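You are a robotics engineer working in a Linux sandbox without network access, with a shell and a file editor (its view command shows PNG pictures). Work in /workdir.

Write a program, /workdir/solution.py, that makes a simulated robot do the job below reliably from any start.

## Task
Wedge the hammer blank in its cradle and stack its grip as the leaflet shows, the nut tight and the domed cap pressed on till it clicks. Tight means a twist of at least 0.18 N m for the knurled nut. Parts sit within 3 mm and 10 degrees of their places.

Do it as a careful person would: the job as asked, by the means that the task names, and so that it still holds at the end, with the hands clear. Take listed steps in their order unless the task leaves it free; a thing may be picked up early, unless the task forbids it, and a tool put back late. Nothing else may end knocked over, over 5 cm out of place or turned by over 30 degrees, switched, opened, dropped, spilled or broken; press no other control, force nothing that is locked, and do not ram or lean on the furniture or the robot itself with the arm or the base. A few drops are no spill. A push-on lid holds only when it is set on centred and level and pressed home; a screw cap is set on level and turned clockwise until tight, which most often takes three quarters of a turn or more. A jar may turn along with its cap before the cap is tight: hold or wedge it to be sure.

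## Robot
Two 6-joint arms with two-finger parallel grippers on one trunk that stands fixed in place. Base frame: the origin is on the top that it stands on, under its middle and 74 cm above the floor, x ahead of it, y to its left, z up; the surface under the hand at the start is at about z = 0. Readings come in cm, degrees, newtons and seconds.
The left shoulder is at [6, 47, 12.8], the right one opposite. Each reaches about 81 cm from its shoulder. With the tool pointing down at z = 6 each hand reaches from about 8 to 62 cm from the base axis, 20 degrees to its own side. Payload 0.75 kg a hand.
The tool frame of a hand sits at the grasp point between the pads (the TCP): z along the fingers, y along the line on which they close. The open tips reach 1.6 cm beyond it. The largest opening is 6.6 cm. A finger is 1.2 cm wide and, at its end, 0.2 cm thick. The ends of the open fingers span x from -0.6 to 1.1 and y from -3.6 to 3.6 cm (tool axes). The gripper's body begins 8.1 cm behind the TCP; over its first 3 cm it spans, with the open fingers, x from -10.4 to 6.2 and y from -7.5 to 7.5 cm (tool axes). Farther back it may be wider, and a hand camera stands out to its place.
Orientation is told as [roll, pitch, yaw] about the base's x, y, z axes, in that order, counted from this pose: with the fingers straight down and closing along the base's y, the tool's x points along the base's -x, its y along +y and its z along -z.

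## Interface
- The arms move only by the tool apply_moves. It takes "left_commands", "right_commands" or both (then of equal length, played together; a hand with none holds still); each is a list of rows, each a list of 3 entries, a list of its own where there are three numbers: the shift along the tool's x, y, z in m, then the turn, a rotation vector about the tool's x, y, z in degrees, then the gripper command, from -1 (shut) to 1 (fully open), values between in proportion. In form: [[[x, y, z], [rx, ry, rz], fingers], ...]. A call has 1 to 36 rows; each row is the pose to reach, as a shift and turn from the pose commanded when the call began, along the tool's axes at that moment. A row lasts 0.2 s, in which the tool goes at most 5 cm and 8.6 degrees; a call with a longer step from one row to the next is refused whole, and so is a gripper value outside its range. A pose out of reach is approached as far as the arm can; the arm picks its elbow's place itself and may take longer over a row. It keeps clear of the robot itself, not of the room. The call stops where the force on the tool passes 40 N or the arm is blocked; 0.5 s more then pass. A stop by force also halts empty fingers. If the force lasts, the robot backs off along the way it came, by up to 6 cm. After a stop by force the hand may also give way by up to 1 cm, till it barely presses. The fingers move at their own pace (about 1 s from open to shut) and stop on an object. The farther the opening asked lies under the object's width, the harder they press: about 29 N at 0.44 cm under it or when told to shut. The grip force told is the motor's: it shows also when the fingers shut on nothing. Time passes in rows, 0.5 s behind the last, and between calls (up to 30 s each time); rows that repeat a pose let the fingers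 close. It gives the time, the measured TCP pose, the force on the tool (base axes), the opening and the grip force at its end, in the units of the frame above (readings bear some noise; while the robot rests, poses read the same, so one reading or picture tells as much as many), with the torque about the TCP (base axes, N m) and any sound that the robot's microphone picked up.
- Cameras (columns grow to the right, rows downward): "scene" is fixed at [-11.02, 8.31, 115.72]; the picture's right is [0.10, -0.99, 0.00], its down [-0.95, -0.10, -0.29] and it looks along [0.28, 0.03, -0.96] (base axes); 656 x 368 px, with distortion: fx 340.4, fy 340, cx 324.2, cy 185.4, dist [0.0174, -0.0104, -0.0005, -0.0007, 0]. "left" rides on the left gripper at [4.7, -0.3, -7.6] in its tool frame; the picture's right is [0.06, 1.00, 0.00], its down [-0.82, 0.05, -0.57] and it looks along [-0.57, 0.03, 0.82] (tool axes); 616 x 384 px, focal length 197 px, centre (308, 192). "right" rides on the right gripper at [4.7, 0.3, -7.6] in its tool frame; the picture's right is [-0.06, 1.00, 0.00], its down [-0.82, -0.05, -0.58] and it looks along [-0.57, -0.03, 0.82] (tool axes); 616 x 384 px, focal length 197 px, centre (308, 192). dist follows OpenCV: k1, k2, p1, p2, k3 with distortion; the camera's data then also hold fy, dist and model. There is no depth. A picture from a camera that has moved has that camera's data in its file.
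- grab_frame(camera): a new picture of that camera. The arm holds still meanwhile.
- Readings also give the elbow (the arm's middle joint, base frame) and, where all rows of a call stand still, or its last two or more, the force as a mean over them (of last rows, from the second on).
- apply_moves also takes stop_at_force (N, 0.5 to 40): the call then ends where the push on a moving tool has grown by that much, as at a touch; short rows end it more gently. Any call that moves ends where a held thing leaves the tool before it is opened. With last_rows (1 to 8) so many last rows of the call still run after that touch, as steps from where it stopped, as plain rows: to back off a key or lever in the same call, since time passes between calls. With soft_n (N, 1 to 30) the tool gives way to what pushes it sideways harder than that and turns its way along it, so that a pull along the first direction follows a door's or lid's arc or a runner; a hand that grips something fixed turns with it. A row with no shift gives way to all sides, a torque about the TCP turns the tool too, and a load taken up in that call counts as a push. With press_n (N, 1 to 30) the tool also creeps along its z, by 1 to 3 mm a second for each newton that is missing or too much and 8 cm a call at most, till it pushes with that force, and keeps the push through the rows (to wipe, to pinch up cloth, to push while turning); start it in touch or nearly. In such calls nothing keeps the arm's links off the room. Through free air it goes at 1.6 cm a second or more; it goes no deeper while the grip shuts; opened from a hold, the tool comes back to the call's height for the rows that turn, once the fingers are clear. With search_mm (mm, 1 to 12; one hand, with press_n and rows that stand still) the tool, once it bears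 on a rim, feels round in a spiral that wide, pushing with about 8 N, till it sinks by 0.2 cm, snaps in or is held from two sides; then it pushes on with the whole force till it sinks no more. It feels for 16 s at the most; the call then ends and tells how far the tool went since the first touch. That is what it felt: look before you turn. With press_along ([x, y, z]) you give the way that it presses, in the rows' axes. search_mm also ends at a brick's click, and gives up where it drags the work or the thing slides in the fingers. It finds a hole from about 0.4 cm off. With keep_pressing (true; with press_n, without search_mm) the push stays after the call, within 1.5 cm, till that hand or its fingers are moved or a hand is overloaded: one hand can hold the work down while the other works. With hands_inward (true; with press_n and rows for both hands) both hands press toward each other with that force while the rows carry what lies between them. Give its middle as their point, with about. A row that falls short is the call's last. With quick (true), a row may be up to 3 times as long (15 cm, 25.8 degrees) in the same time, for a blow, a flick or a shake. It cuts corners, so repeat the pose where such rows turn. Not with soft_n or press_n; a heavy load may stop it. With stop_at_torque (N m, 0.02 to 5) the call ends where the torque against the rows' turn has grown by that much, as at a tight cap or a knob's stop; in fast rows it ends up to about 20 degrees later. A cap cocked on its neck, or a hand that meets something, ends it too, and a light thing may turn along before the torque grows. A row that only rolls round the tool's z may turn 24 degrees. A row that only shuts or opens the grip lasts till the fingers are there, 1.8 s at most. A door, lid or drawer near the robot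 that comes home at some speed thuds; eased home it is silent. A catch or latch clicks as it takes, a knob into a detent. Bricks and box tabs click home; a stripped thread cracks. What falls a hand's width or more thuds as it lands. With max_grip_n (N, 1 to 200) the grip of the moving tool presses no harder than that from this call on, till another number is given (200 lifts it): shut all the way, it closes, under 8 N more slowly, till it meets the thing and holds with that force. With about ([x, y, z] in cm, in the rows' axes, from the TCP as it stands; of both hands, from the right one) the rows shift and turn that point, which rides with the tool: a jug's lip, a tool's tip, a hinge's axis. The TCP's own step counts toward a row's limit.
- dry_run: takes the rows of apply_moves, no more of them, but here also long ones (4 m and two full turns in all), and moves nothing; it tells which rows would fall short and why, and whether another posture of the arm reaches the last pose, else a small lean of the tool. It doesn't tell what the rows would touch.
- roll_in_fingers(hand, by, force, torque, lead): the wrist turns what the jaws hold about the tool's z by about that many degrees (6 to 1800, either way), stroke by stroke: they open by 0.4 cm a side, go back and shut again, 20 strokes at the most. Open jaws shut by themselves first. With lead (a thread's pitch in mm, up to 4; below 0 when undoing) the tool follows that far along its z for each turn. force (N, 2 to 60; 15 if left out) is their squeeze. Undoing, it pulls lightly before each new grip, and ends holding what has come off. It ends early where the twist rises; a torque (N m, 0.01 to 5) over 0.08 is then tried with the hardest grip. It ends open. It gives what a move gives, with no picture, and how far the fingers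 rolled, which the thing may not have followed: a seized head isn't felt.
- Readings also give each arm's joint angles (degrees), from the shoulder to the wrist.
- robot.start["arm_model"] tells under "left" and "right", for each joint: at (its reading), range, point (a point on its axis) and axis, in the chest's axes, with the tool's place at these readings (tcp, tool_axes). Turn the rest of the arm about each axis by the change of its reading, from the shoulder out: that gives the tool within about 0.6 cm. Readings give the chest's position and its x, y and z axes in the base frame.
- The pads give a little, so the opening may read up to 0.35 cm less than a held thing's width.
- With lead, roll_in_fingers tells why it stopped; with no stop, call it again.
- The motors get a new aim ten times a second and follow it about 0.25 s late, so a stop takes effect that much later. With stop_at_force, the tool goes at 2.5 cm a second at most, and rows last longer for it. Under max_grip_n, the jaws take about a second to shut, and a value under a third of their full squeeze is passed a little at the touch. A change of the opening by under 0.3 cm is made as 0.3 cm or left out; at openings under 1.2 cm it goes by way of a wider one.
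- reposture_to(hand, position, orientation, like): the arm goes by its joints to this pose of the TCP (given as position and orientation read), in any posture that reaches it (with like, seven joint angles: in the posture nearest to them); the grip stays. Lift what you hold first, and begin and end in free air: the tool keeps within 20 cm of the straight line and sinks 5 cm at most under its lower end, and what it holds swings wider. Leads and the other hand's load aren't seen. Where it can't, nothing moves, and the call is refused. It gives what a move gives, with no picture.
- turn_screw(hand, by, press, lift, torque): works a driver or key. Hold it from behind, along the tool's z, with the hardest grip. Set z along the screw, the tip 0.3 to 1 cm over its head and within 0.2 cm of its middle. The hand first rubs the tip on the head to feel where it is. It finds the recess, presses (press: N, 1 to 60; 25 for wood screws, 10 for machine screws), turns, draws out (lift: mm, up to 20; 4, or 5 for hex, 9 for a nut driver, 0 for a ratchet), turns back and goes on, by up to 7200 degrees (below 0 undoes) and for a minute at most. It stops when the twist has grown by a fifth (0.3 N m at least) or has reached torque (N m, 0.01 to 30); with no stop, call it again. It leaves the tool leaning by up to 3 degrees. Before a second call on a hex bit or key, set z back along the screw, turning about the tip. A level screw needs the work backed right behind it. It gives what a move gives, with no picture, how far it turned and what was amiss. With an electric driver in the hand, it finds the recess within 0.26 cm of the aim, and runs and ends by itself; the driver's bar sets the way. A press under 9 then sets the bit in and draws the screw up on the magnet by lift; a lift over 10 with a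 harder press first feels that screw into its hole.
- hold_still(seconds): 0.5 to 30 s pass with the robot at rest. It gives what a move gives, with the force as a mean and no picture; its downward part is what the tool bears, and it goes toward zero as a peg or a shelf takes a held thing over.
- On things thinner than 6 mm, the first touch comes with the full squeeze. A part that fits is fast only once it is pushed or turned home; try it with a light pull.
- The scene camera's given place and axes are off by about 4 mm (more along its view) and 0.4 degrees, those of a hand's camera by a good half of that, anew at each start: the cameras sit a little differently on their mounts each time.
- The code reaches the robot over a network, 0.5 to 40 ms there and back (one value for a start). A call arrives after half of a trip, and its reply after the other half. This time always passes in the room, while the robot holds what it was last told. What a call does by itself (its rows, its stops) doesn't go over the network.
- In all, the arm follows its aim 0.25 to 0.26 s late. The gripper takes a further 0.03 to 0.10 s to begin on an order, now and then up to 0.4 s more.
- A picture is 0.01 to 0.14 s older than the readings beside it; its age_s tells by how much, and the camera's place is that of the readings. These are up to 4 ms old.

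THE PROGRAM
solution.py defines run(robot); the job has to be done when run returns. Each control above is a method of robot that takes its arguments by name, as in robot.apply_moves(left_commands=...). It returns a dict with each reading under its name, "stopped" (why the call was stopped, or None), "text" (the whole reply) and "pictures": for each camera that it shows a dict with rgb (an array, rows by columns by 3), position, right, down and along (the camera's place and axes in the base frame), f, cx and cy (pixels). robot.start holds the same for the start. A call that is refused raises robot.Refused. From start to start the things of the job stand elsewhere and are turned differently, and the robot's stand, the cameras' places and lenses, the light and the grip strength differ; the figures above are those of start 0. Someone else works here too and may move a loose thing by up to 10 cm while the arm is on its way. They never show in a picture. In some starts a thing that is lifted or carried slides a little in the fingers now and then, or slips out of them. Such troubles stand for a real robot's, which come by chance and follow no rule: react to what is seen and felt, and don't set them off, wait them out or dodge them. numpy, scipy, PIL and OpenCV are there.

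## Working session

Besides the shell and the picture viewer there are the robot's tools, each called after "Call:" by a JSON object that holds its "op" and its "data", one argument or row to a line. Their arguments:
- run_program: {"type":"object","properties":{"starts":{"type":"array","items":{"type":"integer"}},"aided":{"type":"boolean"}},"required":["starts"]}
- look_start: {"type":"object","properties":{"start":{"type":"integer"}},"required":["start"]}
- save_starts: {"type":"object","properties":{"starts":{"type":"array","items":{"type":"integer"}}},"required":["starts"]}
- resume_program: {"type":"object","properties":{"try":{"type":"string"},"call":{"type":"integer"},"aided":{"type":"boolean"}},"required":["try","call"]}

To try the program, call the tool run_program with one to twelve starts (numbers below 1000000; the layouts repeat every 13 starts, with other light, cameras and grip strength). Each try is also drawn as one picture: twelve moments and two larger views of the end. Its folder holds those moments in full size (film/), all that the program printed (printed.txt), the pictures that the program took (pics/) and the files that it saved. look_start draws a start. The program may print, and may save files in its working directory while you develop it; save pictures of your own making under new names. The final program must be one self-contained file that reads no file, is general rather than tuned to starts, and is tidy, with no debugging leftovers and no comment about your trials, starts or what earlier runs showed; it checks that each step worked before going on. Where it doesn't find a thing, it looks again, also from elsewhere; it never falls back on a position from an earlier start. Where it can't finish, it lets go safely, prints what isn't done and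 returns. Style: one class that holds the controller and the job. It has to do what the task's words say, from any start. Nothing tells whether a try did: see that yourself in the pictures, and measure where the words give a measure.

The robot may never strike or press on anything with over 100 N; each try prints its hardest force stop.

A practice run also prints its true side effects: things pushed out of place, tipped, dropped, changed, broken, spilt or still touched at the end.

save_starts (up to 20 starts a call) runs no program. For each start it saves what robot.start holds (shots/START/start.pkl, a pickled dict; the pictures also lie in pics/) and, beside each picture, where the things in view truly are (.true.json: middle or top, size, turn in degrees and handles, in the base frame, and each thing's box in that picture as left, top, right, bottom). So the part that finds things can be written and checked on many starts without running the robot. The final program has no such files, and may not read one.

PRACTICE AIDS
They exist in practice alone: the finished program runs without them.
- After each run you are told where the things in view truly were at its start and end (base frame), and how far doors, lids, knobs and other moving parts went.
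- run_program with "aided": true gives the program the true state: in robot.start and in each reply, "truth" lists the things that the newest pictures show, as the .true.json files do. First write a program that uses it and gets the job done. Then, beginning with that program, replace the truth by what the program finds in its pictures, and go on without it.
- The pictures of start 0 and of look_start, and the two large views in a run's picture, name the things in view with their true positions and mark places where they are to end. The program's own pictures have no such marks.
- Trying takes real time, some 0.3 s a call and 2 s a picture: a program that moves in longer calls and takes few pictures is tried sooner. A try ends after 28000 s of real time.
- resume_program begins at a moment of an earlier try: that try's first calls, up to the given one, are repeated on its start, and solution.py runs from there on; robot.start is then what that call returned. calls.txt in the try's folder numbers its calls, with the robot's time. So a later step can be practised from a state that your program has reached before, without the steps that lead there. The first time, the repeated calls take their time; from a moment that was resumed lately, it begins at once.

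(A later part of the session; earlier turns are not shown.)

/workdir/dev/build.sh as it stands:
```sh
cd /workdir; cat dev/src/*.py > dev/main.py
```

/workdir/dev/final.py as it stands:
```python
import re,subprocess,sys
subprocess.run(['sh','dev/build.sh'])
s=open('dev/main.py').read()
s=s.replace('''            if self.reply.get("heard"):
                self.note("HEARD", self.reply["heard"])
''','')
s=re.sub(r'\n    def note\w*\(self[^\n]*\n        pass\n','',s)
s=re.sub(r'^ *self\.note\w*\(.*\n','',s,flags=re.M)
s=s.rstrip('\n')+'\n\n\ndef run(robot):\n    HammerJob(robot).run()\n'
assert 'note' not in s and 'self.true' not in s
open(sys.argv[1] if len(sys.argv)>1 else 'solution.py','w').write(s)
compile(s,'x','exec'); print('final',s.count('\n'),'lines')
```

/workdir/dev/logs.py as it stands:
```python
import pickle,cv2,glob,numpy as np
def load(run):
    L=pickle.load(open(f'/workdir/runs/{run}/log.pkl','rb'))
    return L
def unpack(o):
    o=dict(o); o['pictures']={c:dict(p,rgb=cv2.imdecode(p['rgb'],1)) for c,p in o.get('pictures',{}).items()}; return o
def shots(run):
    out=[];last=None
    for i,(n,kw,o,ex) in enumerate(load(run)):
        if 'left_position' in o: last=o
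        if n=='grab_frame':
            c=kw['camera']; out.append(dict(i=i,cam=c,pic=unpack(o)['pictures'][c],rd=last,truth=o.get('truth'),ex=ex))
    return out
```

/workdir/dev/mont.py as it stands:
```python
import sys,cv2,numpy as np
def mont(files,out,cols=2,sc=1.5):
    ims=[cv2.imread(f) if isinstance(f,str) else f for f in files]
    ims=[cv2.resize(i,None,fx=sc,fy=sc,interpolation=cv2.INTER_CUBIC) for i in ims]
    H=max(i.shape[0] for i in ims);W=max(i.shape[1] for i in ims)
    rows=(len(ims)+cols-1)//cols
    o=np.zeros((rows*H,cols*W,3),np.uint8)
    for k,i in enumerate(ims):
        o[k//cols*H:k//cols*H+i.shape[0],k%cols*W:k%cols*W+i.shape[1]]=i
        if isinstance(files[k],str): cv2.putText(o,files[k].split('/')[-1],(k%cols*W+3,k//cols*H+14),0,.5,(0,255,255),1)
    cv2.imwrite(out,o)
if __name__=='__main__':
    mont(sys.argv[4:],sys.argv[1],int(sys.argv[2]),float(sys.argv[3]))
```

```bash
cd /workdir && cat > tmp/t112.py <<'E'
import sys;sys.path.insert(0,'/workdir/dev')
from viz import *
for run in sys.argv[1:]:
    L=load(run); last=None; print(run)
    for i,(n,kw,o,ex) in enumerate(L):
        for t in o.get('truth') or []:
            if t['name']=='knurled nut':
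                k=(t['centre'][2],t['yaw'],t['tilt'],tuple(t['foot_top_z']))
                if k!=last: print('  ',i,t['centre'],t['yaw'],t['tilt'],t['foot_top_z'],end=';')
                last=k
    print()
    print([ (t['name'],t['foot_top_z']) for t in L[-1][2]['truth'] if t['name'] in('steel pommel','knurled nut','domed cap')])
E
python tmp/t112.py 068_start180 068_start178 068_start175
```

```text
068_start180
   0 [20.1, -12.6, 0.6] -92.0 0 [0.0, 1.2];   459 [20.0, -12.7, 0.6] -91.0 0 [0.0, 1.2];   460 [19.8, -13.3, 0.6] -173.0 2 [0.0, 1.3];   461 [19.8, -13.3, 0.6] -174.0 0 [0.0, 1.2];   503 [19.6, -13.1, 4.3] -173.0 0 [3.7, 5.0];   505 [18.7, 1.2, 21.6] 94.0 6 [20.9, 22.4];   507 [18.0, 3.0, 21.7] 94.0 5 [20.9, 22.4];   508 [17.9, 2.9, 20.1] 94.0 4 [19.4, 20.8];   510 [18.0, 2.9, 20.7] 93.0 6 [19.9, 21.5];   511 [17.9, 2.9, 19.6] 93.0 6 [18.8, 20.4];   512 [17.9, 2.9, 19.2] 93.0 6 [18.4, 20.0];   513 [18.0, 2.9, 18.6] 94.0 5 [17.8, 19.3];   514 [18.0, 3.0, 18.5] 79.0 0 [17.9, 19.1];   520 [18.1, 3.0, 18.4] 130.0 0 [17.8, 19.0];   526 [18.1, 2.9, 18.3] -180.0 0 [17.7, 18.9];   534 [18.0, 3.0, 18.2] -128.0 0 [17.6, 18.8];   540 [18.0, 3.0, 18.1] -76.0 0 [17.5, 18.7];   548 [18.1, 2.9, 18.1] -26.0 0 [17.4, 18.7];   549 [18.0, 3.0, 18.0] -26.0 0 [17.4, 18.6];   554 [18.0, 3.0, 18.0] 25.0 0 [17.3, 18.6];   555 [18.0, 3.0, 18.0] 25.0 0 [17.4, 18.6];   558 [18.0, 3.0, 18.0] 25.0 0 [17.3, 18.6];   559 [18.0, 3.0, 17.9] 83.0 0 [17.3, 18.5];   565 [18.0, 3.0, 17.9] 51.0 0 [17.3, 18.5];   566 [18.1, 3.0, 17.9] 52.0 0 [17.3, 18.5];   570 [18.0, 3.0, 17.9] 28.0 0 [17.3, 18.5];   574 [17.9, 3.0, 17.9] 28.0 0 [17.2, 18.5];   575 [18.0, 3.0, 17.9] 23.0 0 [17.3, 18.5];   582 [17.8, 3.0, 17.9] 23.0 1 [17.2, 18.5];   583 [17.9, 2.9, 17.9] 22.0 0 [17.2, 18.5];   584 [18.0, 3.0, 17.9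] 22.0 0 [17.3, 18.5];   587 [17.9, 3.0, 17.9] 22.0 0 [17.2, 18.5];   588 [18.0, 3.0, 17.9] 21.0 0 [17.2, 18.5];   589 [18.0, 3.0, 17.9] 21.0 0 [17.3, 18.5];   596 [18.0, 3.0, 17.9] 20.0 0 [17.3, 18.5];   607 [18.0, 3.0, 17.9] 19.0 0 [17.3, 18.5];   612 [18.1, 3.0, 17.9] 19.0 0 [17.2, 18.5];   613 [18.0, 3.0, 17.9] 18.0 0 [17.3, 18.5];   618 [17.9, 3.0, 17.9] 18.0 0 [17.2, 18.5];   619 [18.1, 3.1, 17.9] 13.0 0 [17.3, 18.5];   623 [17.9, 3.0, 17.9] 13.0 0 [17.2, 18.5];   625 [18.0, 3.0, 17.9] 13.0 0 [17.3, 18.5];   628 [18.0, 3.0, 17.9] 13.0 0 [17.2, 18.5];   659 [18.0, 3.0, 17.9] 13.0 0 [17.3, 18.5];   660 [18.1, 3.0, 17.9] 13.0 0 [17.2, 18.5];   661 [18.0, 3.0, 17.8] 13.0 0 [17.2, 18.5];   662 [18.1, 3.0, 17.8] 13.0 0 [17.2, 18.4];   663 [18.1, 3.0, 17.8] 13.0 0 [17.2, 18.5];   664 [18.1, 3.0, 17.9] 13.0 0 [17.3, 18.5];
[('steel pommel', [16.3, 17.3]), ('knurled nut', [17.3, 18.5]), ('domed cap', [18.7, 20.3])]
068_start178
   0 [10.7, -4.7, 0.6] -104.0 0 [0.0, 1.2];   395 [10.7, -4.6, 0.6] -103.0 0 [0.0, 1.2];   396 [10.6, -4.6, 3.9] -103.0 0 [3.3, 4.5];   398 [20.1, 8.5, 22.1] -98.0 5 [21.4, 22.9];   400 [19.6, 8.5, 21.9] -98.0 6 [21.1, 22.7];   401 [18.0, 7.8, 21.7] -99.0 6 [21.0, 22.5];   402 [18.1, 8.1, 20.7] -98.0 6 [19.9, 21.5];   404 [17.9, 7.9, 20.5] -98.0 6 [19.8, 21.3];   405 [18.0, 7.9, 20.6] -98.0 6 [19.9, 21.4];   406 [18.1, 8.0, 19.6] -98.0 6 [18.8, 20.4];   407 [18.1, 8.0, 19.2] -99.0 6 [18.4, 20.0];   408 [18.0, 8.0, 18.5] -98.0 0 [17.9, 19.1];   409 [18.2, 8.0, 18.5] 148.0 1 [17.8, 19.1];   410 [18.0, 8.0, 18.4] 148.0 0 [17.8, 19.0];   415 [18.0, 8.0, 18.4] -164.0 0 [17.8, 19.0];   416 [18.0, 8.0, 18.3] -164.0 0 [17.7, 18.9];   419 [18.0, 8.0, 18.3] -164.0 0 [17.7, 19.0];   420 [18.0, 8.0, 18.3] -115.0 0 [17.7, 18.9];   427 [18.0, 8.0, 18.2] -64.0 0 [17.6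, 18.8];   432 [18.0, 8.0, 18.1] -13.0 0 [17.5, 18.7];   437 [17.9, 8.0, 18.0] 36.0 0 [17.4, 18.6];   443 [18.0, 8.1, 17.9] 88.0 0 [17.3, 18.5];   448 [17.9, 8.0, 17.9] -137.0 0 [17.3, 18.5];   453 [18.0, 8.0, 17.9] -157.0 0 [17.3, 18.5];   458 [18.0, 8.0, 17.8] -173.0 0 [17.2, 18.4];   463 [18.0, 8.0, 17.8] -174.0 0 [17.2, 18.4];   485 [18.0, 8.0, 17.8] -174.0 0 [17.2, 18.5];   486 [18.0, 7.9, 17.9] -174.0 0 [17.3, 18.5];   487 [18.0, 8.0, 17.8] -174.0 0 [17.2, 18.4];   488 [18.0, 8.0, 17.9] -174.0 0 [17.3, 18.5];   489 [18.0, 8.0, 17.8] -174.0 0 [17.2, 18.4];
[('steel pommel', [16.3, 17.3]), ('knurled nut', [17.2, 18.4]), ('domed cap', [18.7, 20.3])]
068_start175
   0 [6.6, -8.6, 0.6] -86.0 0 [0.0, 1.2];   422 [6.7, -8.5, 0.6] -87.0 0 [0.0, 1.2];   423 [6.7, -8.5, 4.1] -87.0 0 [3.5, 4.7];   425 [18.8, -3.7, 22.0] -102.0 1 [21.3, 22.6];   427 [18.0, -2.1, 21.8] -102.0 1 [21.2, 22.4];   428 [18.0, -1.9, 20.5] -101.0 1 [19.9, 21.2];   430 [17.8, -1.9, 20.3] -101.0 5 [19.5, 21.1];   431 [18.2, -2.0, 20.6] -102.0 5 [19.9, 21.4];   433 [17.9, -2.1, 19.8] -102.0 5 [19.0, 20.6];   434 [17.9, -2.1, 19.3] -101.0 5 [18.5, 20.0];   435 [17.9, -2.1, 18.5] -102.0 0 [17.9, 19.1];   436 [18.0, -2.1, 18.5] -121.0 0 [17.9, 19.1];   443 [18.1, -2.1, 18.4] -66.0 0 [17.8, 19.0];   448 [18.0, -2.0, 18.3] -15.0 0 [17.7, 18.9];   455 [17.9, -2.0, 18.3] -16.0 0 [17.7, 18.9];   456 [18.0, -2.0, 18.2] 34.0 0 [17.6, 18.8];   463 [17.9, -2.0, 18.2] 35.0 0 [17.6, 18.8];   464 [18.1, -2.1, 18.2] 86.0 1 [17.5, 18.8];   465 [18.0, -2.0, 18.1] 86.0 0 [17.5, 18.7];   471 [18.0, -2.0, 18.0] 137.0 0 [17.4, 18.6];   476 [18.1, -2.1, 18.0] -172.0 0 [17.4, 18.6];   477 [18.0, -2.0, 17.9] -173.0 0 [17.3, 18.5];   481 [18.0, -2.0, 17.9] -173.0 0 [17.3, 18.6];   482 [18.1, -2.1, 17.9] -121.0 0 [17.3, 18.5];   488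 [18.0, -2.0, 17.9] -150.0 0 [17.3, 18.5];   492 [18.1, -2.0, 17.9] -150.0 0 [17.2, 18.5];   493 [18.1, -2.0, 17.9] -162.0 0 [17.2, 18.5];   494 [18.0, -2.0, 17.9] -162.0 0 [17.3, 18.5];   501 [18.0, -2.0, 17.8] 176.0 0 [17.2, 18.4];   509 [18.0, -2.0, 17.8] 175.0 0 [17.2, 18.4];
[('steel pommel', [16.2, 17.2]), ('knurled nut', [17.2, 18.4]), ('domed cap', [18.7, 20.3])]
```

Call:
{"op": "run_program", "data": {
  "starts": [181,182,183,184,185,186,187,188,189,190],
  "aided": true
}}

```text
start 181: the program ran to its end; ended at 1112 s after 592 calls; force stops 0; side effects: none; picture: runs/069_start181/film.png
truly, at the start (base frame, cm): forged hammer blank middle [33.3, 21.7, 9.4], turned -76.0 degrees; oak wedge middle [31.3, -11.1, 2.3], turned -57.0 degrees; brass guard middle [-0.1, -27.8, 0.4], turned -155.0 degrees; horn spacer middle [9.0, 7.8, 0.5], turned -47.0 degrees; fiber spacer middle [15.8, -18.8, 0.4], turned -95.0 degrees; leather washer middle [8.4, 25.0, 0.6], turned -111.0 degrees; leather washer middle [8.7, -18.2, 0.6], turned -88.0 degrees; bone ring middle [-0.2, 25.5, 0.6], turned -69.0 degrees; leather washer middle [8.0, -28.9, 0.6], turned -120.0 degrees; leather washer middle [2.4, 11.6, 0.6], turned -84.0 degrees; fiber spacer middle [19.9, 28.7, 0.4], turned -92.0 degrees; horn spacer middle [9.7, -34.6, 0.5], turned -103.0 degrees; steel pommel middle [14.9, 26.7, 0.5], turned -80.0 degrees; knurled nut middle [21.9, -13.5, 0.6], turned -108.0 degrees; domed cap middle [22.0, -25.5, 0.8], turned -120.0 degrees; mug middle [49.0, -49.5, 4.8], turned -99.0 degrees
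truly, at the end (base frame, cm): forged hammer blank middle [18.0, -1.9, 10.2], turned -90.0 degrees; oak wedge middle [20.1, -2.0, 3.1], turned 90.0 degrees; brass guard middle [18.0, -2.0, 6.7], turned 93.0 degrees; horn spacer middle [18.0, -2.0, 7.6], turned -90.0 degrees; fiber spacer middle [18.0, -1.9, 8.5], turned -92.0 degrees; leather washer middle [18.0, -1.9, 12.8], turned 90.0 degrees; leather washer middle [18.0, -1.9, 9.4], turned -93.0 degrees; bone ring middle [18.0, -1.9, 11.7], turned 87.0 degrees; leather washer middle [18.0, -1.9, 13.9], turned 90.0 degrees; leather washer middle [18.0, -1.9, 10.5], turned -93.0 degrees; fiber spacer middle [18.0, -1.9, 14.9], turned 90.0 degrees; horn spacer middle [18.0, -1.9, 15.8], turned 90.0 degrees; steel pommel middle [18.0, -1.9, 16.8], turned -91.0 degrees; knurled nut middle [18.0, -1.9, 17.8], turned -177.0 degrees; domed cap middle [18.0, -1.9, 19.5], turned -100.0 degrees; grip chart middle [41.4, -28.9, 13.3], turned -102.0 degrees
Setback: the pommel sticks on the tang.
The hammer is done.
calls 592 real 1675 cpu 131

start 182: the program ran to its end; ended at 1142 s after 566 calls; force stops 0; side effects: none; picture: runs/069_start182/film.png
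truly, at the start (base frame, cm): forged hammer blank middle [32.8, 23.6, 9.4], turned -85.0 degrees; oak wedge middle [27.5, 0.5, 2.3], turned -88.0 degrees; brass guard middle [1.3, -15.9, 0.4], turned -136.0 degrees; horn spacer middle [1.9, 18.5, 0.5], turned -65.0 degrees; fiber spacer middle [21.9, -11.4, 0.4], turned -127.0 degrees; leather washer middle [22.6, 41.6, 0.6], turned -90.0 degrees; leather washer middle [10.6, -0.8, 0.6], turned -78.0 degrees; bone ring middle [-0.7, 26.7, 0.6], turned -66.0 degrees; leather washer middle [16.4, -25.2, 0.6], turned -62.0 degrees; leather washer middle [11.1, 22.4, 0.6], turned -142.0 degrees; fiber spacer middle [19.0, 36.3, 0.4], turned -75.0 degrees; horn spacer middle [0.9, -10.0, 0.5], turned -97.0 degrees; steel pommel middle [25.0, 26.4, 0.5], turned -134.0 degrees; knurled nut middle [22.7, -2.9, 0.6], turned -61.0 degrees; domed cap middle [22.6, -20.9, 0.8], turned -70.0 degrees; mug middle [49.0, -39.5, 4.8], turned -99.0 degrees
truly, at the end (base frame, cm): forged hammer blank middle [18.0, 8.0, 10.2], turned -89.0 degrees; oak wedge middle [20.1, 8.0, 3.1], turned -90.0 degrees; brass guard middle [18.0, 8.0, 6.7], turned -90.0 degrees; leather washer middle [18.0, 8.0, 13.9], turned 90.0 degrees; leather washer middle [18.0, 8.0, 9.4], turned -90.0 degrees; bone ring middle [18.0, 8.0, 11.7], turned 90.0 degrees; leather washer middle [18.0, 8.0, 12.8], turned 90.0 degrees; steel pommel middle [18.0, 8.0, 16.7], turned -91.0 degrees; knurled nut middle [18.0, 8.0, 17.8], turned -152.0 degrees; domed cap middle [18.0, 8.0, 19.5], turned -10.0 degrees; grip chart middle [40.1, -17.6, 13.3], turned -105.0 degrees; mug middle [49.0, -39.5, 4.8], turned -99.0 degrees; leaflet middle [47.3, 19.3, 13.3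], turned -92.0 degrees; masking tape middle [49.0, 55.5, 1.3], turned -81.0 degrees
Setback: the guard is not where it was.
Setback: the right arm was stopped in row 8 (right hand): the held thing left the tool; the commanded pose is now the measured one.
The hammer is done.
calls 566 real 1822 cpu 263

start 183: the program ran to its end; ended at 944 s after 524 calls; force stops 0; side effects: none; picture: runs/069_start183/film.png
truly, at the start (base frame, cm): forged hammer blank middle [34.4, 19.9, 9.4], turned -107.0 degrees; oak wedge middle [19.0, -22.1, 2.3], turned -70.0 degrees; brass guard middle [2.0, -26.2, 0.4], turned -84.0 degrees; horn spacer middle [12.4, 10.2, 0.5], turned -86.0 degrees; fiber spacer middle [27.5, -25.6, 0.4], turned -128.0 degrees; leather washer middle [28.9, 24.5, 0.6], turned -84.0 degrees; leather washer middle [7.4, -21.9, 0.6], turned -70.0 degrees; bone ring middle [1.0, 26.6, 0.6], turned -62.0 degrees; leather washer middle [24.5, -35.7, 0.6], turned -76.0 degrees; leather washer middle [4.8, 10.4, 0.6], turned -107.0 degrees; fiber spacer middle [16.4, 32.6, 0.4], turned -93.0 degrees; horn spacer middle [7.0, -27.9, 0.5], turned -77.0 degrees; steel pommel middle [22.5, 28.7, 0.5], turned -65.0 degrees; knurled nut middle [13.2, -21.8, 0.6], turned -116.0 degrees; domed cap middle [29.3, -21.0, 0.8], turned -110.0 degrees; mug middle [49.0, -49.5, 4.8], turned -99.0 degrees
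truly, at the end (base frame, cm): forged hammer blank middle [18.0, -1.9, 10.2], turned -90.0 degrees; oak wedge middle [20.1, -1.9, 3.1], turned 90.0 degrees; brass guard middle [18.0, -1.9, 6.7], turned 91.0 degrees; horn spacer middle [18.0, -1.9, 7.6], turned -92.0 degrees; fiber spacer middle [18.0, -1.9, 8.5], turned -92.0 degrees; leather washer middle [18.1, -1.9, 12.8], turned -90.0 degrees; leather washer middle [18.1, -1.9, 10.5], turned -90.0 degrees; bone ring middle [18.1, -1.9, 11.7], turned -90.0 degrees; leather washer middle [18.1, -1.9, 13.9], turned 89.0 degrees; leather washer middle [18.1, -1.9, 9.4], turned -90.0 degrees; fiber spacer middle [18.1, -1.9, 14.9], turned 90.0 degrees; steel pommel middle [18.1, -1.9, 16.8], turned -91.0 degrees; knurled nut middle [18.0, -1.9, 17.8], turned 163.0 degrees; domed cap middle [18.0, -1.9, 19.5], turned -64.0 degrees; grip chart middle [43.3, -29.2, 13.3], turned -81.0 degrees; mug middle [49.0, -49.5, 4.8], turned -99.0 degrees
The hammer is done.
calls 524 real 1483 cpu 95

start 184: the program ran to its end; ended at 944 s after 547 calls; force stops 0; side effects: none; picture: runs/069_start184/film.png
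truly, at the start (base frame, cm): forged hammer blank middle [25.9, 16.5, 9.4], turned -80.0 degrees; oak wedge middle [33.9, -8.0, 2.3], turned -89.0 degrees; brass guard middle [8.8, -33.3, 0.4], turned -145.0 degrees; horn spacer middle [0.2, 10.4, 0.5], turned -102.0 degrees; fiber spacer middle [20.0, -19.2, 0.4], turned -107.0 degrees; leather washer middle [26.2, 30.7, 0.6], turned -67.0 degrees; leather washer middle [2.6, -17.8, 0.6], turned -37.0 degrees; bone ring middle [10.1, 30.4, 0.6], turned -87.0 degrees; leather washer middle [8.8, -20.0, 0.6], turned -69.0 degrees; leather washer middle [17.4, 19.6, 0.6], turned -81.0 degrees; fiber spacer middle [20.1, 28.8, 0.4], turned -70.0 degrees; horn spacer middle [21.3, -25.5, 0.5], turned -44.0 degrees; steel pommel middle [2.0, 28.8, 0.5], turned -100.0 degrees; knurled nut middle [11.6, -9.1, 0.6], turned -59.0 degrees; domed cap middle [14.9, -14.4, 0.8], turned -84.0 degrees; mug middle [49.0, -44.5, 4.8], turned -99.0 degrees
truly, at the end (base frame, cm): forged hammer blank middle [18.0, 3.0, 10.2], turned -91.0 degrees; oak wedge middle [20.2, 3.0, 3.1], turned 90.0 degrees; brass guard middle [18.0, 3.0, 6.7], turned -91.0 degrees; horn spacer middle [18.0, 3.0, 7.6], turned -91.0 degrees; fiber spacer middle [18.0, 3.0, 8.5], turned -91.0 degrees; leather washer middle [18.0, 3.0, 13.9], turned -91.0 degrees; leather washer middle [18.0, 3.0, 12.8], turned -92.0 degrees; bone ring middle [18.0, 3.0, 11.7], turned 90.0 degrees; leather washer middle [18.0, 3.0, 9.4], turned -90.0 degrees; steel pommel middle [18.0, 3.0, 16.7], turned 89.0 degrees; knurled nut middle [18.0, 3.0, 17.8], turned -142.0 degrees; domed cap middle [18.0, 3.0, 19.5], turned -76.0 degrees; grip chart middle [40.6, -23.3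, 13.3], turned -100.0 degrees; leaflet middle [45.2, 18.5, 13.3], turned -88.0 degrees; mug middle [49.0, -44.5, 4.8], turned -99.0 degrees; masking tape middle [49.0, 50.5, 1.3], turned -81.0 degrees
The hammer is done.
calls 547 real 1420 cpu 96

start 185: the program ran to its end; ended at 957 s after 517 calls; force stops 0; side effects: none; picture: runs/069_start185/film.png
truly, at the start (base frame, cm): forged hammer blank middle [23.1, 23.9, 9.4], turned -91.0 degrees; oak wedge middle [33.9, -8.3, 2.3], turned -127.0 degrees; brass guard middle [-3.1, -29.1, 0.4], turned -116.0 degrees; horn spacer middle [3.3, 11.4, 0.5], turned -57.0 degrees; fiber spacer middle [7.0, -22.2, 0.4], turned -58.0 degrees; leather washer middle [6.6, 21.1, 0.6], turned -86.0 degrees; leather washer middle [9.4, -9.1, 0.6], turned -44.0 degrees; bone ring middle [-1.2, 23.8, 0.6], turned -72.0 degrees; leather washer middle [7.8, -34.2, 0.6], turned -71.0 degrees; leather washer middle [12.3, 17.0, 0.6], turned -95.0 degrees; fiber spacer middle [5.7, 34.4, 0.4], turned -52.0 degrees; horn spacer middle [1.4, -17.0, 0.5], turned -116.0 degrees; steel pommel middle [28.9, 15.6, 0.5], turned -87.0 degrees; knurled nut middle [17.9, -22.4, 0.6], turned -108.0 degrees; domed cap middle [21.5, -28.6, 0.8], turned -107.0 degrees; mug middle [49.0, -49.5, 4.8], turned -99.0 degrees
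truly, at the end (base frame, cm): forged hammer blank middle [18.0, -1.9, 10.2], turned -90.0 degrees; oak wedge middle [20.1, -2.0, 3.1], turned 91.0 degrees; brass guard middle [18.1, -2.0, 6.7], turned 89.0 degrees; horn spacer middle [18.0, -2.0, 7.6], turned -88.0 degrees; fiber spacer middle [18.0, -2.0, 8.5], turned -88.0 degrees; leather washer middle [18.0, -2.0, 12.8], turned -90.0 degrees; leather washer middle [18.1, -2.0, 9.4], turned -90.0 degrees; bone ring middle [18.0, -2.0, 11.7], turned 90.0 degrees; leather washer middle [18.0, -2.0, 13.9], turned 90.0 degrees; leather washer middle [18.1, -2.0, 10.5], turned -91.0 degrees; fiber spacer middle [18.1, -2.0, 14.9], turned 90.0 degrees; steel pommel middle [18.0, -2.0, 16.8], turned -90.0 degrees; knurled nut middle [18.0, -1.9, 17.8], turned -165.0 degrees; domed cap middle [18.0, -1.9, 19.5], turned -93.0 degrees; grip chart middle [41.0, -25.7, 13.3], turned -65.0 degrees; mug middle [49.0, -49.5, 4.8], turned -99.0 degrees
The hammer is done.
calls 517 real 1339 cpu 104

start 186: the program ran to its end; ended at 947 s after 512 calls; force stops 0; side effects: none; picture: runs/069_start186/film.png
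truly, at the start (base frame, cm): forged hammer blank middle [27.2, 24.1, 9.4], turned -89.0 degrees; oak wedge middle [28.5, -13.6, 2.3], turned -110.0 degrees; brass guard middle [7.3, -32.8, 0.4], turned -115.0 degrees; horn spacer middle [11.7, 9.7, 0.5], turned -113.0 degrees; fiber spacer middle [20.7, -22.4, 0.4], turned -110.0 degrees; leather washer middle [26.8, 40.1, 0.6], turned -124.0 degrees; leather washer middle [5.9, -19.9, 0.6], turned -70.0 degrees; bone ring middle [7.1, 29.0, 0.6], turned -79.0 degrees; leather washer middle [13.8, -33.1, 0.6], turned -60.0 degrees; leather washer middle [5.2, 8.9, 0.6], turned -134.0 degrees; fiber spacer middle [11.8, 29.6, 0.4], turned -92.0 degrees; horn spacer middle [17.8, -15.5, 0.5], turned -94.0 degrees; steel pommel middle [17.6, 28.2, 0.5], turned -94.0 degrees; knurled nut middle [3.1, -14.6, 0.6], turned -92.0 degrees; domed cap middle [19.9, -27.2, 0.8], turned -65.0 degrees; mug middle [49.0, -44.5, 4.8], turned -99.0 degrees
truly, at the end (base frame, cm): forged hammer blank middle [18.0, 3.0, 10.2], turned -91.0 degrees; oak wedge middle [20.1, 3.1, 3.1], turned 90.0 degrees; brass guard middle [18.0, 3.0, 6.7], turned 89.0 degrees; horn spacer middle [18.0, 3.0, 7.6], turned -89.0 degrees; fiber spacer middle [18.0, 3.0, 8.5], turned -90.0 degrees; leather washer middle [18.0, 3.0, 13.9], turned -91.0 degrees; leather washer middle [18.0, 3.0, 10.5], turned -91.0 degrees; bone ring middle [18.0, 3.0, 11.7], turned 89.0 degrees; leather washer middle [18.0, 3.0, 12.8], turned 89.0 degrees; leather washer middle [18.0, 3.0, 9.4], turned -91.0 degrees; fiber spacer middle [18.0, 3.0, 14.9], turned 89.0 degrees; horn spacer middle [18.0, 3.0, 15.8], turned -91.0 degrees; steel pommel middle [18.0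, 3.0, 16.7], turned 89.0 degrees; knurled nut middle [18.0, 3.0, 17.8], turned 147.0 degrees; domed cap middle [18.0, 3.0, 19.5], turned -117.0 degrees; leaflet middle [45.1, 19.3, 13.3], turned -90.0 degrees
The hammer is done.
calls 512 real 1341 cpu 82

start 187: the program ran to its end; ended at 935 s after 540 calls; force stops 0; side effects: none; picture: runs/069_start187/film.png
truly, at the start (base frame, cm): forged hammer blank middle [31.3, 12.5, 9.4], turned -74.0 degrees; oak wedge middle [14.0, -12.5, 2.3], turned -121.0 degrees; brass guard middle [2.7, -29.9, 0.4], turned -109.0 degrees; horn spacer middle [8.7, 22.1, 0.5], turned -66.0 degrees; fiber spacer middle [10.0, -22.9, 0.4], turned -122.0 degrees; leather washer middle [22.0, 19.9, 0.6], turned -143.0 degrees; leather washer middle [5.3, -10.6, 0.6], turned -63.0 degrees; bone ring middle [1.6, 13.5, 0.6], turned -96.0 degrees; leather washer middle [10.1, -32.8, 0.6], turned -95.0 degrees; leather washer middle [8.6, 4.8, 0.6], turned -87.0 degrees; fiber spacer middle [7.1, 30.1, 0.4], turned -104.0 degrees; horn spacer middle [21.3, -33.1, 0.5], turned -91.0 degrees; steel pommel middle [16.1, 25.7, 0.5], turned -82.0 degrees; knurled nut middle [19.2, -16.3, 0.6], turned -95.0 degrees; domed cap middle [21.7, -28.1, 0.8], turned -113.0 degrees; mug middle [49.0, -49.5, 4.8], turned -99.0 degrees
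truly, at the end (base frame, cm): forged hammer blank middle [18.1, -2.0, 10.2], turned -90.0 degrees; oak wedge middle [20.1, -2.0, 3.1], turned -89.0 degrees; brass guard middle [18.1, -2.0, 6.7], turned 89.0 degrees; horn spacer middle [18.1, -2.0, 7.6], turned 90.0 degrees; fiber spacer middle [18.1, -2.0, 8.5], turned -90.0 degrees; leather washer middle [18.1, -2.0, 12.8], turned -91.0 degrees; leather washer middle [18.1, -2.0, 10.5], turned -91.0 degrees; bone ring middle [18.1, -2.0, 11.7], turned -90.0 degrees; leather washer middle [18.1, -2.0, 13.9], turned 91.0 degrees; leather washer middle [18.1, -2.0, 9.4], turned -91.0 degrees; fiber spacer middle [18.0, -2.0, 14.9], turned 90.0 degrees; horn spacer middle [18.0, -2.0, 15.8], turned 90.0 degrees; steel pommel middle [18.1, -2.0, 16.8], turned 90.0 degrees; knurled nut middle [18.1, -2.0, 17.8], turned 161.0 degrees; domed cap middle [18.1, -2.0, 19.5], turned -108.0 degrees; grip chart middle [39.4, -27.5, 13.3], turned -108.0 degrees
The hammer is done.
calls 540 real 1342 cpu 84

start 188: the program ran to its end; ended at 975 s after 542 calls; force stops 0; side effects: none; picture: runs/069_start188/film.png
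truly, at the start (base frame, cm): forged hammer blank middle [25.6, 14.0, 9.4], turned -68.0 degrees; oak wedge middle [16.4, -20.3, 2.3], turned -130.0 degrees; horn spacer middle [7.7, 4.5, 0.5], turned -52.0 degrees; fiber spacer middle [6.5, -20.8, 0.4], turned -124.0 degrees; leather washer middle [20.2, 33.2, 0.6], turned -92.0 degrees; leather washer middle [14.4, -14.1, 0.6], turned -35.0 degrees; bone ring middle [1.1, 19.2, 0.6], turned -65.0 degrees; leather washer middle [16.0, 17.6, 0.6], turned -130.0 degrees; fiber spacer middle [7.6, 33.8, 0.4], turned -94.0 degrees; horn spacer middle [20.5, -26.1, 0.5], turned -79.0 degrees; steel pommel middle [15.9, 26.1, 0.5], turned -115.0 degrees; knurled nut middle [6.6, -8.6, 0.6], turned -86.0 degrees; domed cap middle [29.3, -21.1, 0.8], turned -109.0 degrees; leaflet middle [42.5, 11.2, 13.3], turned -96.0 degrees; masking tape middle [49.0, 45.5, 1.3], turned -81.0 degrees; grip chart middle [44.4, -25.3, 13.3], turned -102.0 degrees
truly, at the end (base frame, cm): forged hammer blank middle [18.0, -1.9, 10.2], turned -90.0 degrees; oak wedge middle [20.1, -1.9, 3.1], turned 90.0 degrees; brass guard middle [18.0, -2.0, 6.7], turned -90.0 degrees; horn spacer middle [18.0, -2.0, 7.6], turned -91.0 degrees; fiber spacer middle [18.0, -2.0, 8.5], turned -91.0 degrees; leather washer middle [18.0, -2.0, 13.9], turned 90.0 degrees; leather washer middle [18.0, -1.9, 9.4], turned -90.0 degrees; bone ring middle [18.0, -2.0, 11.7], turned -90.0 degrees; leather washer middle [18.0, -2.0, 12.8], turned 89.0 degrees; leather washer middle [18.0, -2.0, 10.5], turned -90.0 degrees; fiber spacer middle [18.0, -1.9, 14.9], turned -89.0 degrees; steel pommel middle [18.0, -2.0, 16.7], turned 89.0 degrees; knurled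 nut middle [18.0, -1.9, 17.8], turned 131.0 degrees; domed cap middle [18.0, -1.9, 19.5], turned -85.0 degrees; grip chart middle [44.4, -25.3, 13.3], turned -102.0 degrees; mug middle [49.0, -49.5, 4.8], turned -99.0 degrees
The hammer is done.
calls 542 real 1447 cpu 103

start 189: the program ran to its end; ended at 1181 s after 653 calls; force stops 0; side effects: none; picture: runs/069_start189/film.png
truly, at the start (base frame, cm): forged hammer blank middle [29.4, 23.2, 9.4], turned -107.0 degrees; oak wedge middle [22.3, -25.1, 2.3], turned -69.0 degrees; brass guard middle [1.7, -31.6, 0.4], turned -79.0 degrees; horn spacer middle [4.4, 10.4, 0.5], turned -49.0 degrees; fiber spacer middle [27.1, -20.6, 0.4], turned -114.0 degrees; leather washer middle [22.4, 29.2, 0.6], turned -99.0 degrees; leather washer middle [9.8, -21.5, 0.6], turned -90.0 degrees; bone ring middle [8.1, 25.6, 0.6], turned -103.0 degrees; leather washer middle [20.2, -34.4, 0.6], turned -88.0 degrees; leather washer middle [16.6, 16.7, 0.6], turned -89.0 degrees; horn spacer middle [11.6, -26.3, 0.5], turned -91.0 degrees; steel pommel middle [19.0, 22.9, 0.5], turned -101.0 degrees; knurled nut middle [16.6, -21.6, 0.6], turned -116.0 degrees; domed cap middle [27.1, -27.2, 0.8], turned -91.0 degrees; mug middle [49.0, -49.5, 4.8], turned -99.0 degrees; grip chart middle [47.0, -27.8, 13.3], turned -69.0 degrees
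truly, at the end (base frame, cm): forged hammer blank middle [18.1, -2.0, 10.2], turned -90.0 degrees; oak wedge middle [20.1, -1.9, 3.1], turned -90.0 degrees; brass guard middle [18.0, -2.0, 6.7], turned 89.0 degrees; horn spacer middle [18.0, -2.0, 7.6], turned -92.0 degrees; fiber spacer middle [18.0, -2.0, 8.5], turned -90.0 degrees; leather washer middle [18.1, -2.0, 12.8], turned -92.0 degrees; leather washer middle [18.1, -2.0, 10.5], turned -94.0 degrees; bone ring middle [18.1, -2.0, 11.7], turned 88.0 degrees; leather washer middle [18.0, -2.0, 13.9], turned 89.0 degrees; leather washer middle [18.0, -2.0, 9.4], turned -92.0 degrees; fiber spacer middle [18.1, -2.0, 14.9], turned -91.0 degrees; steel pommel middle [18.1, -2.0, 16.7], turned -92.0 degrees; knurled nut middle [18.1, -2.0, 17.8], turned 167.0 degrees; domed cap middle [18.1, -2.0, 19.5], turned -57.0 degrees; grip chart middle [47.0, -27.8, 13.3], turned -69.0 degrees; masking tape middle [49.0, 45.5, 1.3], turned -81.0 degrees
Setback: the fiber is not where it was.
The hammer is done.
calls 653 real 1953 cpu 143

start 190: the program ran to its end; ended at 1116 s after 605 calls; force stops 0; side effects: none; picture: runs/069_start190/film.png
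truly, at the start (base frame, cm): forged hammer blank middle [25.5, 27.1, 9.4], turned -64.0 degrees; oak wedge middle [19.1, -13.4, 2.3], turned -57.0 degrees; brass guard middle [0.4, -34.7, 0.4], turned -140.0 degrees; horn spacer middle [3.1, 9.6, 0.5], turned -92.0 degrees; fiber spacer middle [6.6, -12.3, 0.4], turned -94.0 degrees; leather washer middle [-2.2, 33.1, 0.6], turned -116.0 degrees; leather washer middle [9.7, -18.9, 0.6], turned -78.0 degrees; bone ring middle [-4.5, 23.6, 0.6], turned -79.0 degrees; leather washer middle [17.8, -25.1, 0.6], turned -82.0 degrees; leather washer middle [10.0, 16.0, 0.6], turned -80.0 degrees; fiber spacer middle [14.4, 33.2, 0.4], turned -83.0 degrees; horn spacer middle [-3.3, -11.7, 0.5], turned -71.0 degrees; knurled nut middle [13.2, -13.3, 0.6], turned -77.0 degrees; domed cap middle [23.9, -21.9, 0.8], turned -102.0 degrees; mug middle [44.0, -44.5, 4.8], turned -99.0 degrees; masking tape middle [44.0, 50.5, 1.3], turned -81.0 degrees
truly, at the end (base frame, cm): forged hammer blank middle [13.0, 3.0, 10.2], turned -91.0 degrees; oak wedge middle [15.1, 3.0, 3.1], turned 89.0 degrees; brass guard middle [13.0, 3.0, 6.7], turned 89.0 degrees; horn spacer middle [13.0, 3.0, 7.6], turned -94.0 degrees; leather washer middle [13.0, 3.0, 13.9], turned -91.0 degrees; leather washer middle [13.1, 3.0, 10.5], turned -91.0 degrees; bone ring middle [13.1, 3.0, 11.7], turned -91.0 degrees; leather washer middle [13.0, 3.0, 12.8], turned -89.0 degrees; leather washer middle [13.1, 3.0, 9.4], turned -91.0 degrees; fiber spacer middle [13.0, 3.0, 14.9], turned -92.0 degrees; steel pommel middle [13.0, 3.0, 16.8], turned -91.0 degrees; knurled nut middle [13.0, 3.0, 17.8], turned -125.0 degrees; domed cap middle [13.0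, 3.0, 19.5], turned -77.0 degrees; grip chart middle [39.2, -24.1, 13.3], turned -88.0 degrees; mug middle [44.0, -44.5, 4.8], turned -99.0 degrees; masking tape middle [44.0, 50.5, 1.3], turned -81.0 degrees
Setback: the guard had to be drawn clear first.
The hammer is done.
calls 605 real 1785 cpu 161
```

```bash
cd /workdir && for r in runs/069_start18[1-9] runs/069_start190; do echo -n "$r: "; grep " twist " $r/notes.txt | awk '$4>0.11' | sed 's/.*twist \([0-9.]*\) \([A-Za-z]*\) .*\], \(-*[0-9.]*\), \[.*/\1\2:\3/; s/False//; s/True/*/' | tr '\n' ' '; echo; done; grep -v "  fit\|settle\| spot " runs/069_start181/notes.txt | awk '/CHECKPOINT 12pommel/{f=1} /CHECKPOINT 13nut/{f=0} f' | cut -c1-170; grep -h "clings" runs/06[89]*/notes.txt
```

```text
runs/069_start181: 0.22:-141.0 0.22:-160.0 0.22*:-168.0 0.22*:-176.0 
runs/069_start182: 0.22:-118.0 0.22*:-129.0 0.22*:-147.0 
runs/069_start183: 0.22:-153.0 0.22:-164.0 0.22*:173.0 0.22:172.0 0.22*:166.0 
runs/069_start184: 0.22:-97.0 0.22:-119.0 0.22:-125.0 0.22:-126.0 0.22*:-132.0 0.22*:-139.0 
runs/069_start185: 0.22*:-142.0 0.22*:-157.0 
runs/069_start186: 0.22:-157.0 0.22:179.0 0.22*:171.0 0.22*:159.0 
runs/069_start187: 0.22:-163.0 0.22:173.0 0.22*:168.0 0.22*:165.0 
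runs/069_start188: 0.22:171.0 0.22*:147.0 0.22*:134.0 
runs/069_start189: 0.22:-164.0 0.22*:-176.0 0.22:-178.0 0.22:-178.0 0.22:-180.0 0.22:175.0 0.22:174.0 0.22:174.0 0.21:173.0 0.21:173.0 0.21:173.0 0.21:172.0 0.21:171.0 0.21:170.0 0.21:170.0 0.21:169.0 0.20:169.0 0.20:168.0 0.20:167.0 0.20:167.0 0.20*:167.0 
runs/069_start190: 0.22:-83.0 0.22:-92.0 0.22*:-113.0 0.22:-119.0 0.22:-120.0 0.22:-122.0 0.22*:-122.0 
342 622s CHECKPOINT 12pommel
345 632s trip pommel left bench 0.40
347 639s recognise pommel 7.62 [-0.2   2.37 -0.18  0.09  0.82  3.42  7.65  0.56 -0.04]
354 648s width pommel 3.90 4.00
364 666s trip pommel left berth 0.65
366 671s recognise pommel 7.29 [-0.41  2.7   0.43  0.04  0.05  3.29  7.36  0.74 -0.8 ]
371 678s width pommel 3.09 3.20
382 693s ready [-0.14  0.02  0.5 ]
383 695s down [ 0.02 -0.05 -0.61]
384 697s deep [ 0.17 -0.02 -1.07]
385 699s lowered 0.53
386 700s lowered 0.99
387 702s lowered 1.55
387 702s SETBACK the pommel sticks on the tang
425 780s lean 1596.12 1755.62 [0. 0. 0. 0. 0. 0.]
425 780s seat pommel [-4.94 -5.86 -1.65 -1.31 -7.79 -2.52  0.37 -2.8  -1.94 -7.84 -2.37 -3.11]
425 780s cradle top pommel -1.90 [18.01  0.8   4.88] 0.02
425 780s FOUND cradle(17.6,-2.2) leaflet(38.5,8.9) chart(31.3,-26.9) blank*(17.6,-2.2) wedge*(19.7,-2.2) pommel(19.1,20.8) nut(21.5,-13.6) cap(21.6,-25.7) MISSING 0
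425 780s CHECKPOINT 12pommel
427 810s trip pommel left berth 1.04
429 817s recognise pommel 5.75 [-1.12  2.26  1.17  1.44  1.36  4.06  5.75  0.58 -0.01]
433 824s width pommel 3.09 3.20
443 840s ready [-0.05  0.03  0.14]
444 842s down [-0.06 -0.09 -0.53]
445 843s deep [ 0.08  0.05 -0.93]
446 845s lowered 0.29
447 847s lowered 0.31
450 850s confirm pommel True [-0.04  0.01 -0.06] [([18.1, -2.0, 16.7], -90.0, [4.0, 3.2, 1.0])]
```

```bash
cd /workdir && python dev/final.py && diff tmp/final_062.py solution.py; cp solution.py tmp/final_070.py; awk 'length>140' solution.py
```

```text
final 2035 lines
617c617,618
< HOME = {hand: aim((27, 37 * SIDE[hand], 29), -15 * SIDE[hand]) for hand in HANDS}
---
> OVERHEAD = 27                                           # the height at which a hand passes over everything
> HOME = {hand: aim((27, 37 * SIDE[hand], OVERHEAD + 2), -15 * SIDE[hand]) for hand in HANDS}
1376,1377c1377,1378
<     def withdraw(self, hand):
<         """Lift the hand straight up, as far as it can go toward the height at which it passes over everything."""
---
>     def withdraw(self, hand, top=OVERHEAD):
>         """Lift the hand straight up, as far as it can go toward some height."""
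1379c1380
<         heights = np.arange(0, max(HOME[hand][2, 3] - 2 - T[2, 3], 0) + 0.5)
---
>         heights = np.arange(0, max(top - T[2, 3], 0) + 0.5)
1611d1611
<         self.put(thing, trip.end, lying(1, 30))
1612a1613,1614
>         self.put(thing, inverse(pressed) @ raised(thing.pose, -0.45), askew(0.25, 8), trip.hand)
>         self.shed(thing)
1614a1617,1629
>     def shed(self, ring):
>         """Look whether a ring clings to the fingertips, and lever it off by pressing its rim on the bench."""
>         hand = ring.holder
>         for tilt in (35, -35, 50, -50):
>             self.withdraw(hand, 9)
>             if not self.check(hand, ring)[1]:
>                 break
>             T = self.place_aside(ring, [nudge(doubt(0, 0, 0, 0, tilt, 0))])
>             above = self.carrying(ring, raised(T, 3))
>             self.travel(hand, above)
>             self.slide(hand, raised(above, -3.9), above, stride=0.4, free=False)
>         self.forget(ring)
> 
1656,1657c1671,1672
<     def place_aside(self, thing):
<         """A pose in which a held thing can be set on the bench: upright, or else as or where it lay."""
---
>     def place_aside(self, thing, attitudes):
>         """A pose in which a held thing can be set on the bench, in the first of some attitudes that allows one."""
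1660c1675
<         for rest in (np.eye(4), to_origin(thing.kind, thing.lay) @ thing.lay):
---
>         for rest in (to_origin(thing.kind, T) @ T for T in attitudes):
1680c1695
<             self.set_down(thing, self.place_aside(thing))
---
>             self.set_down(thing, self.place_aside(thing, [np.eye(4), thing.lay]))
```

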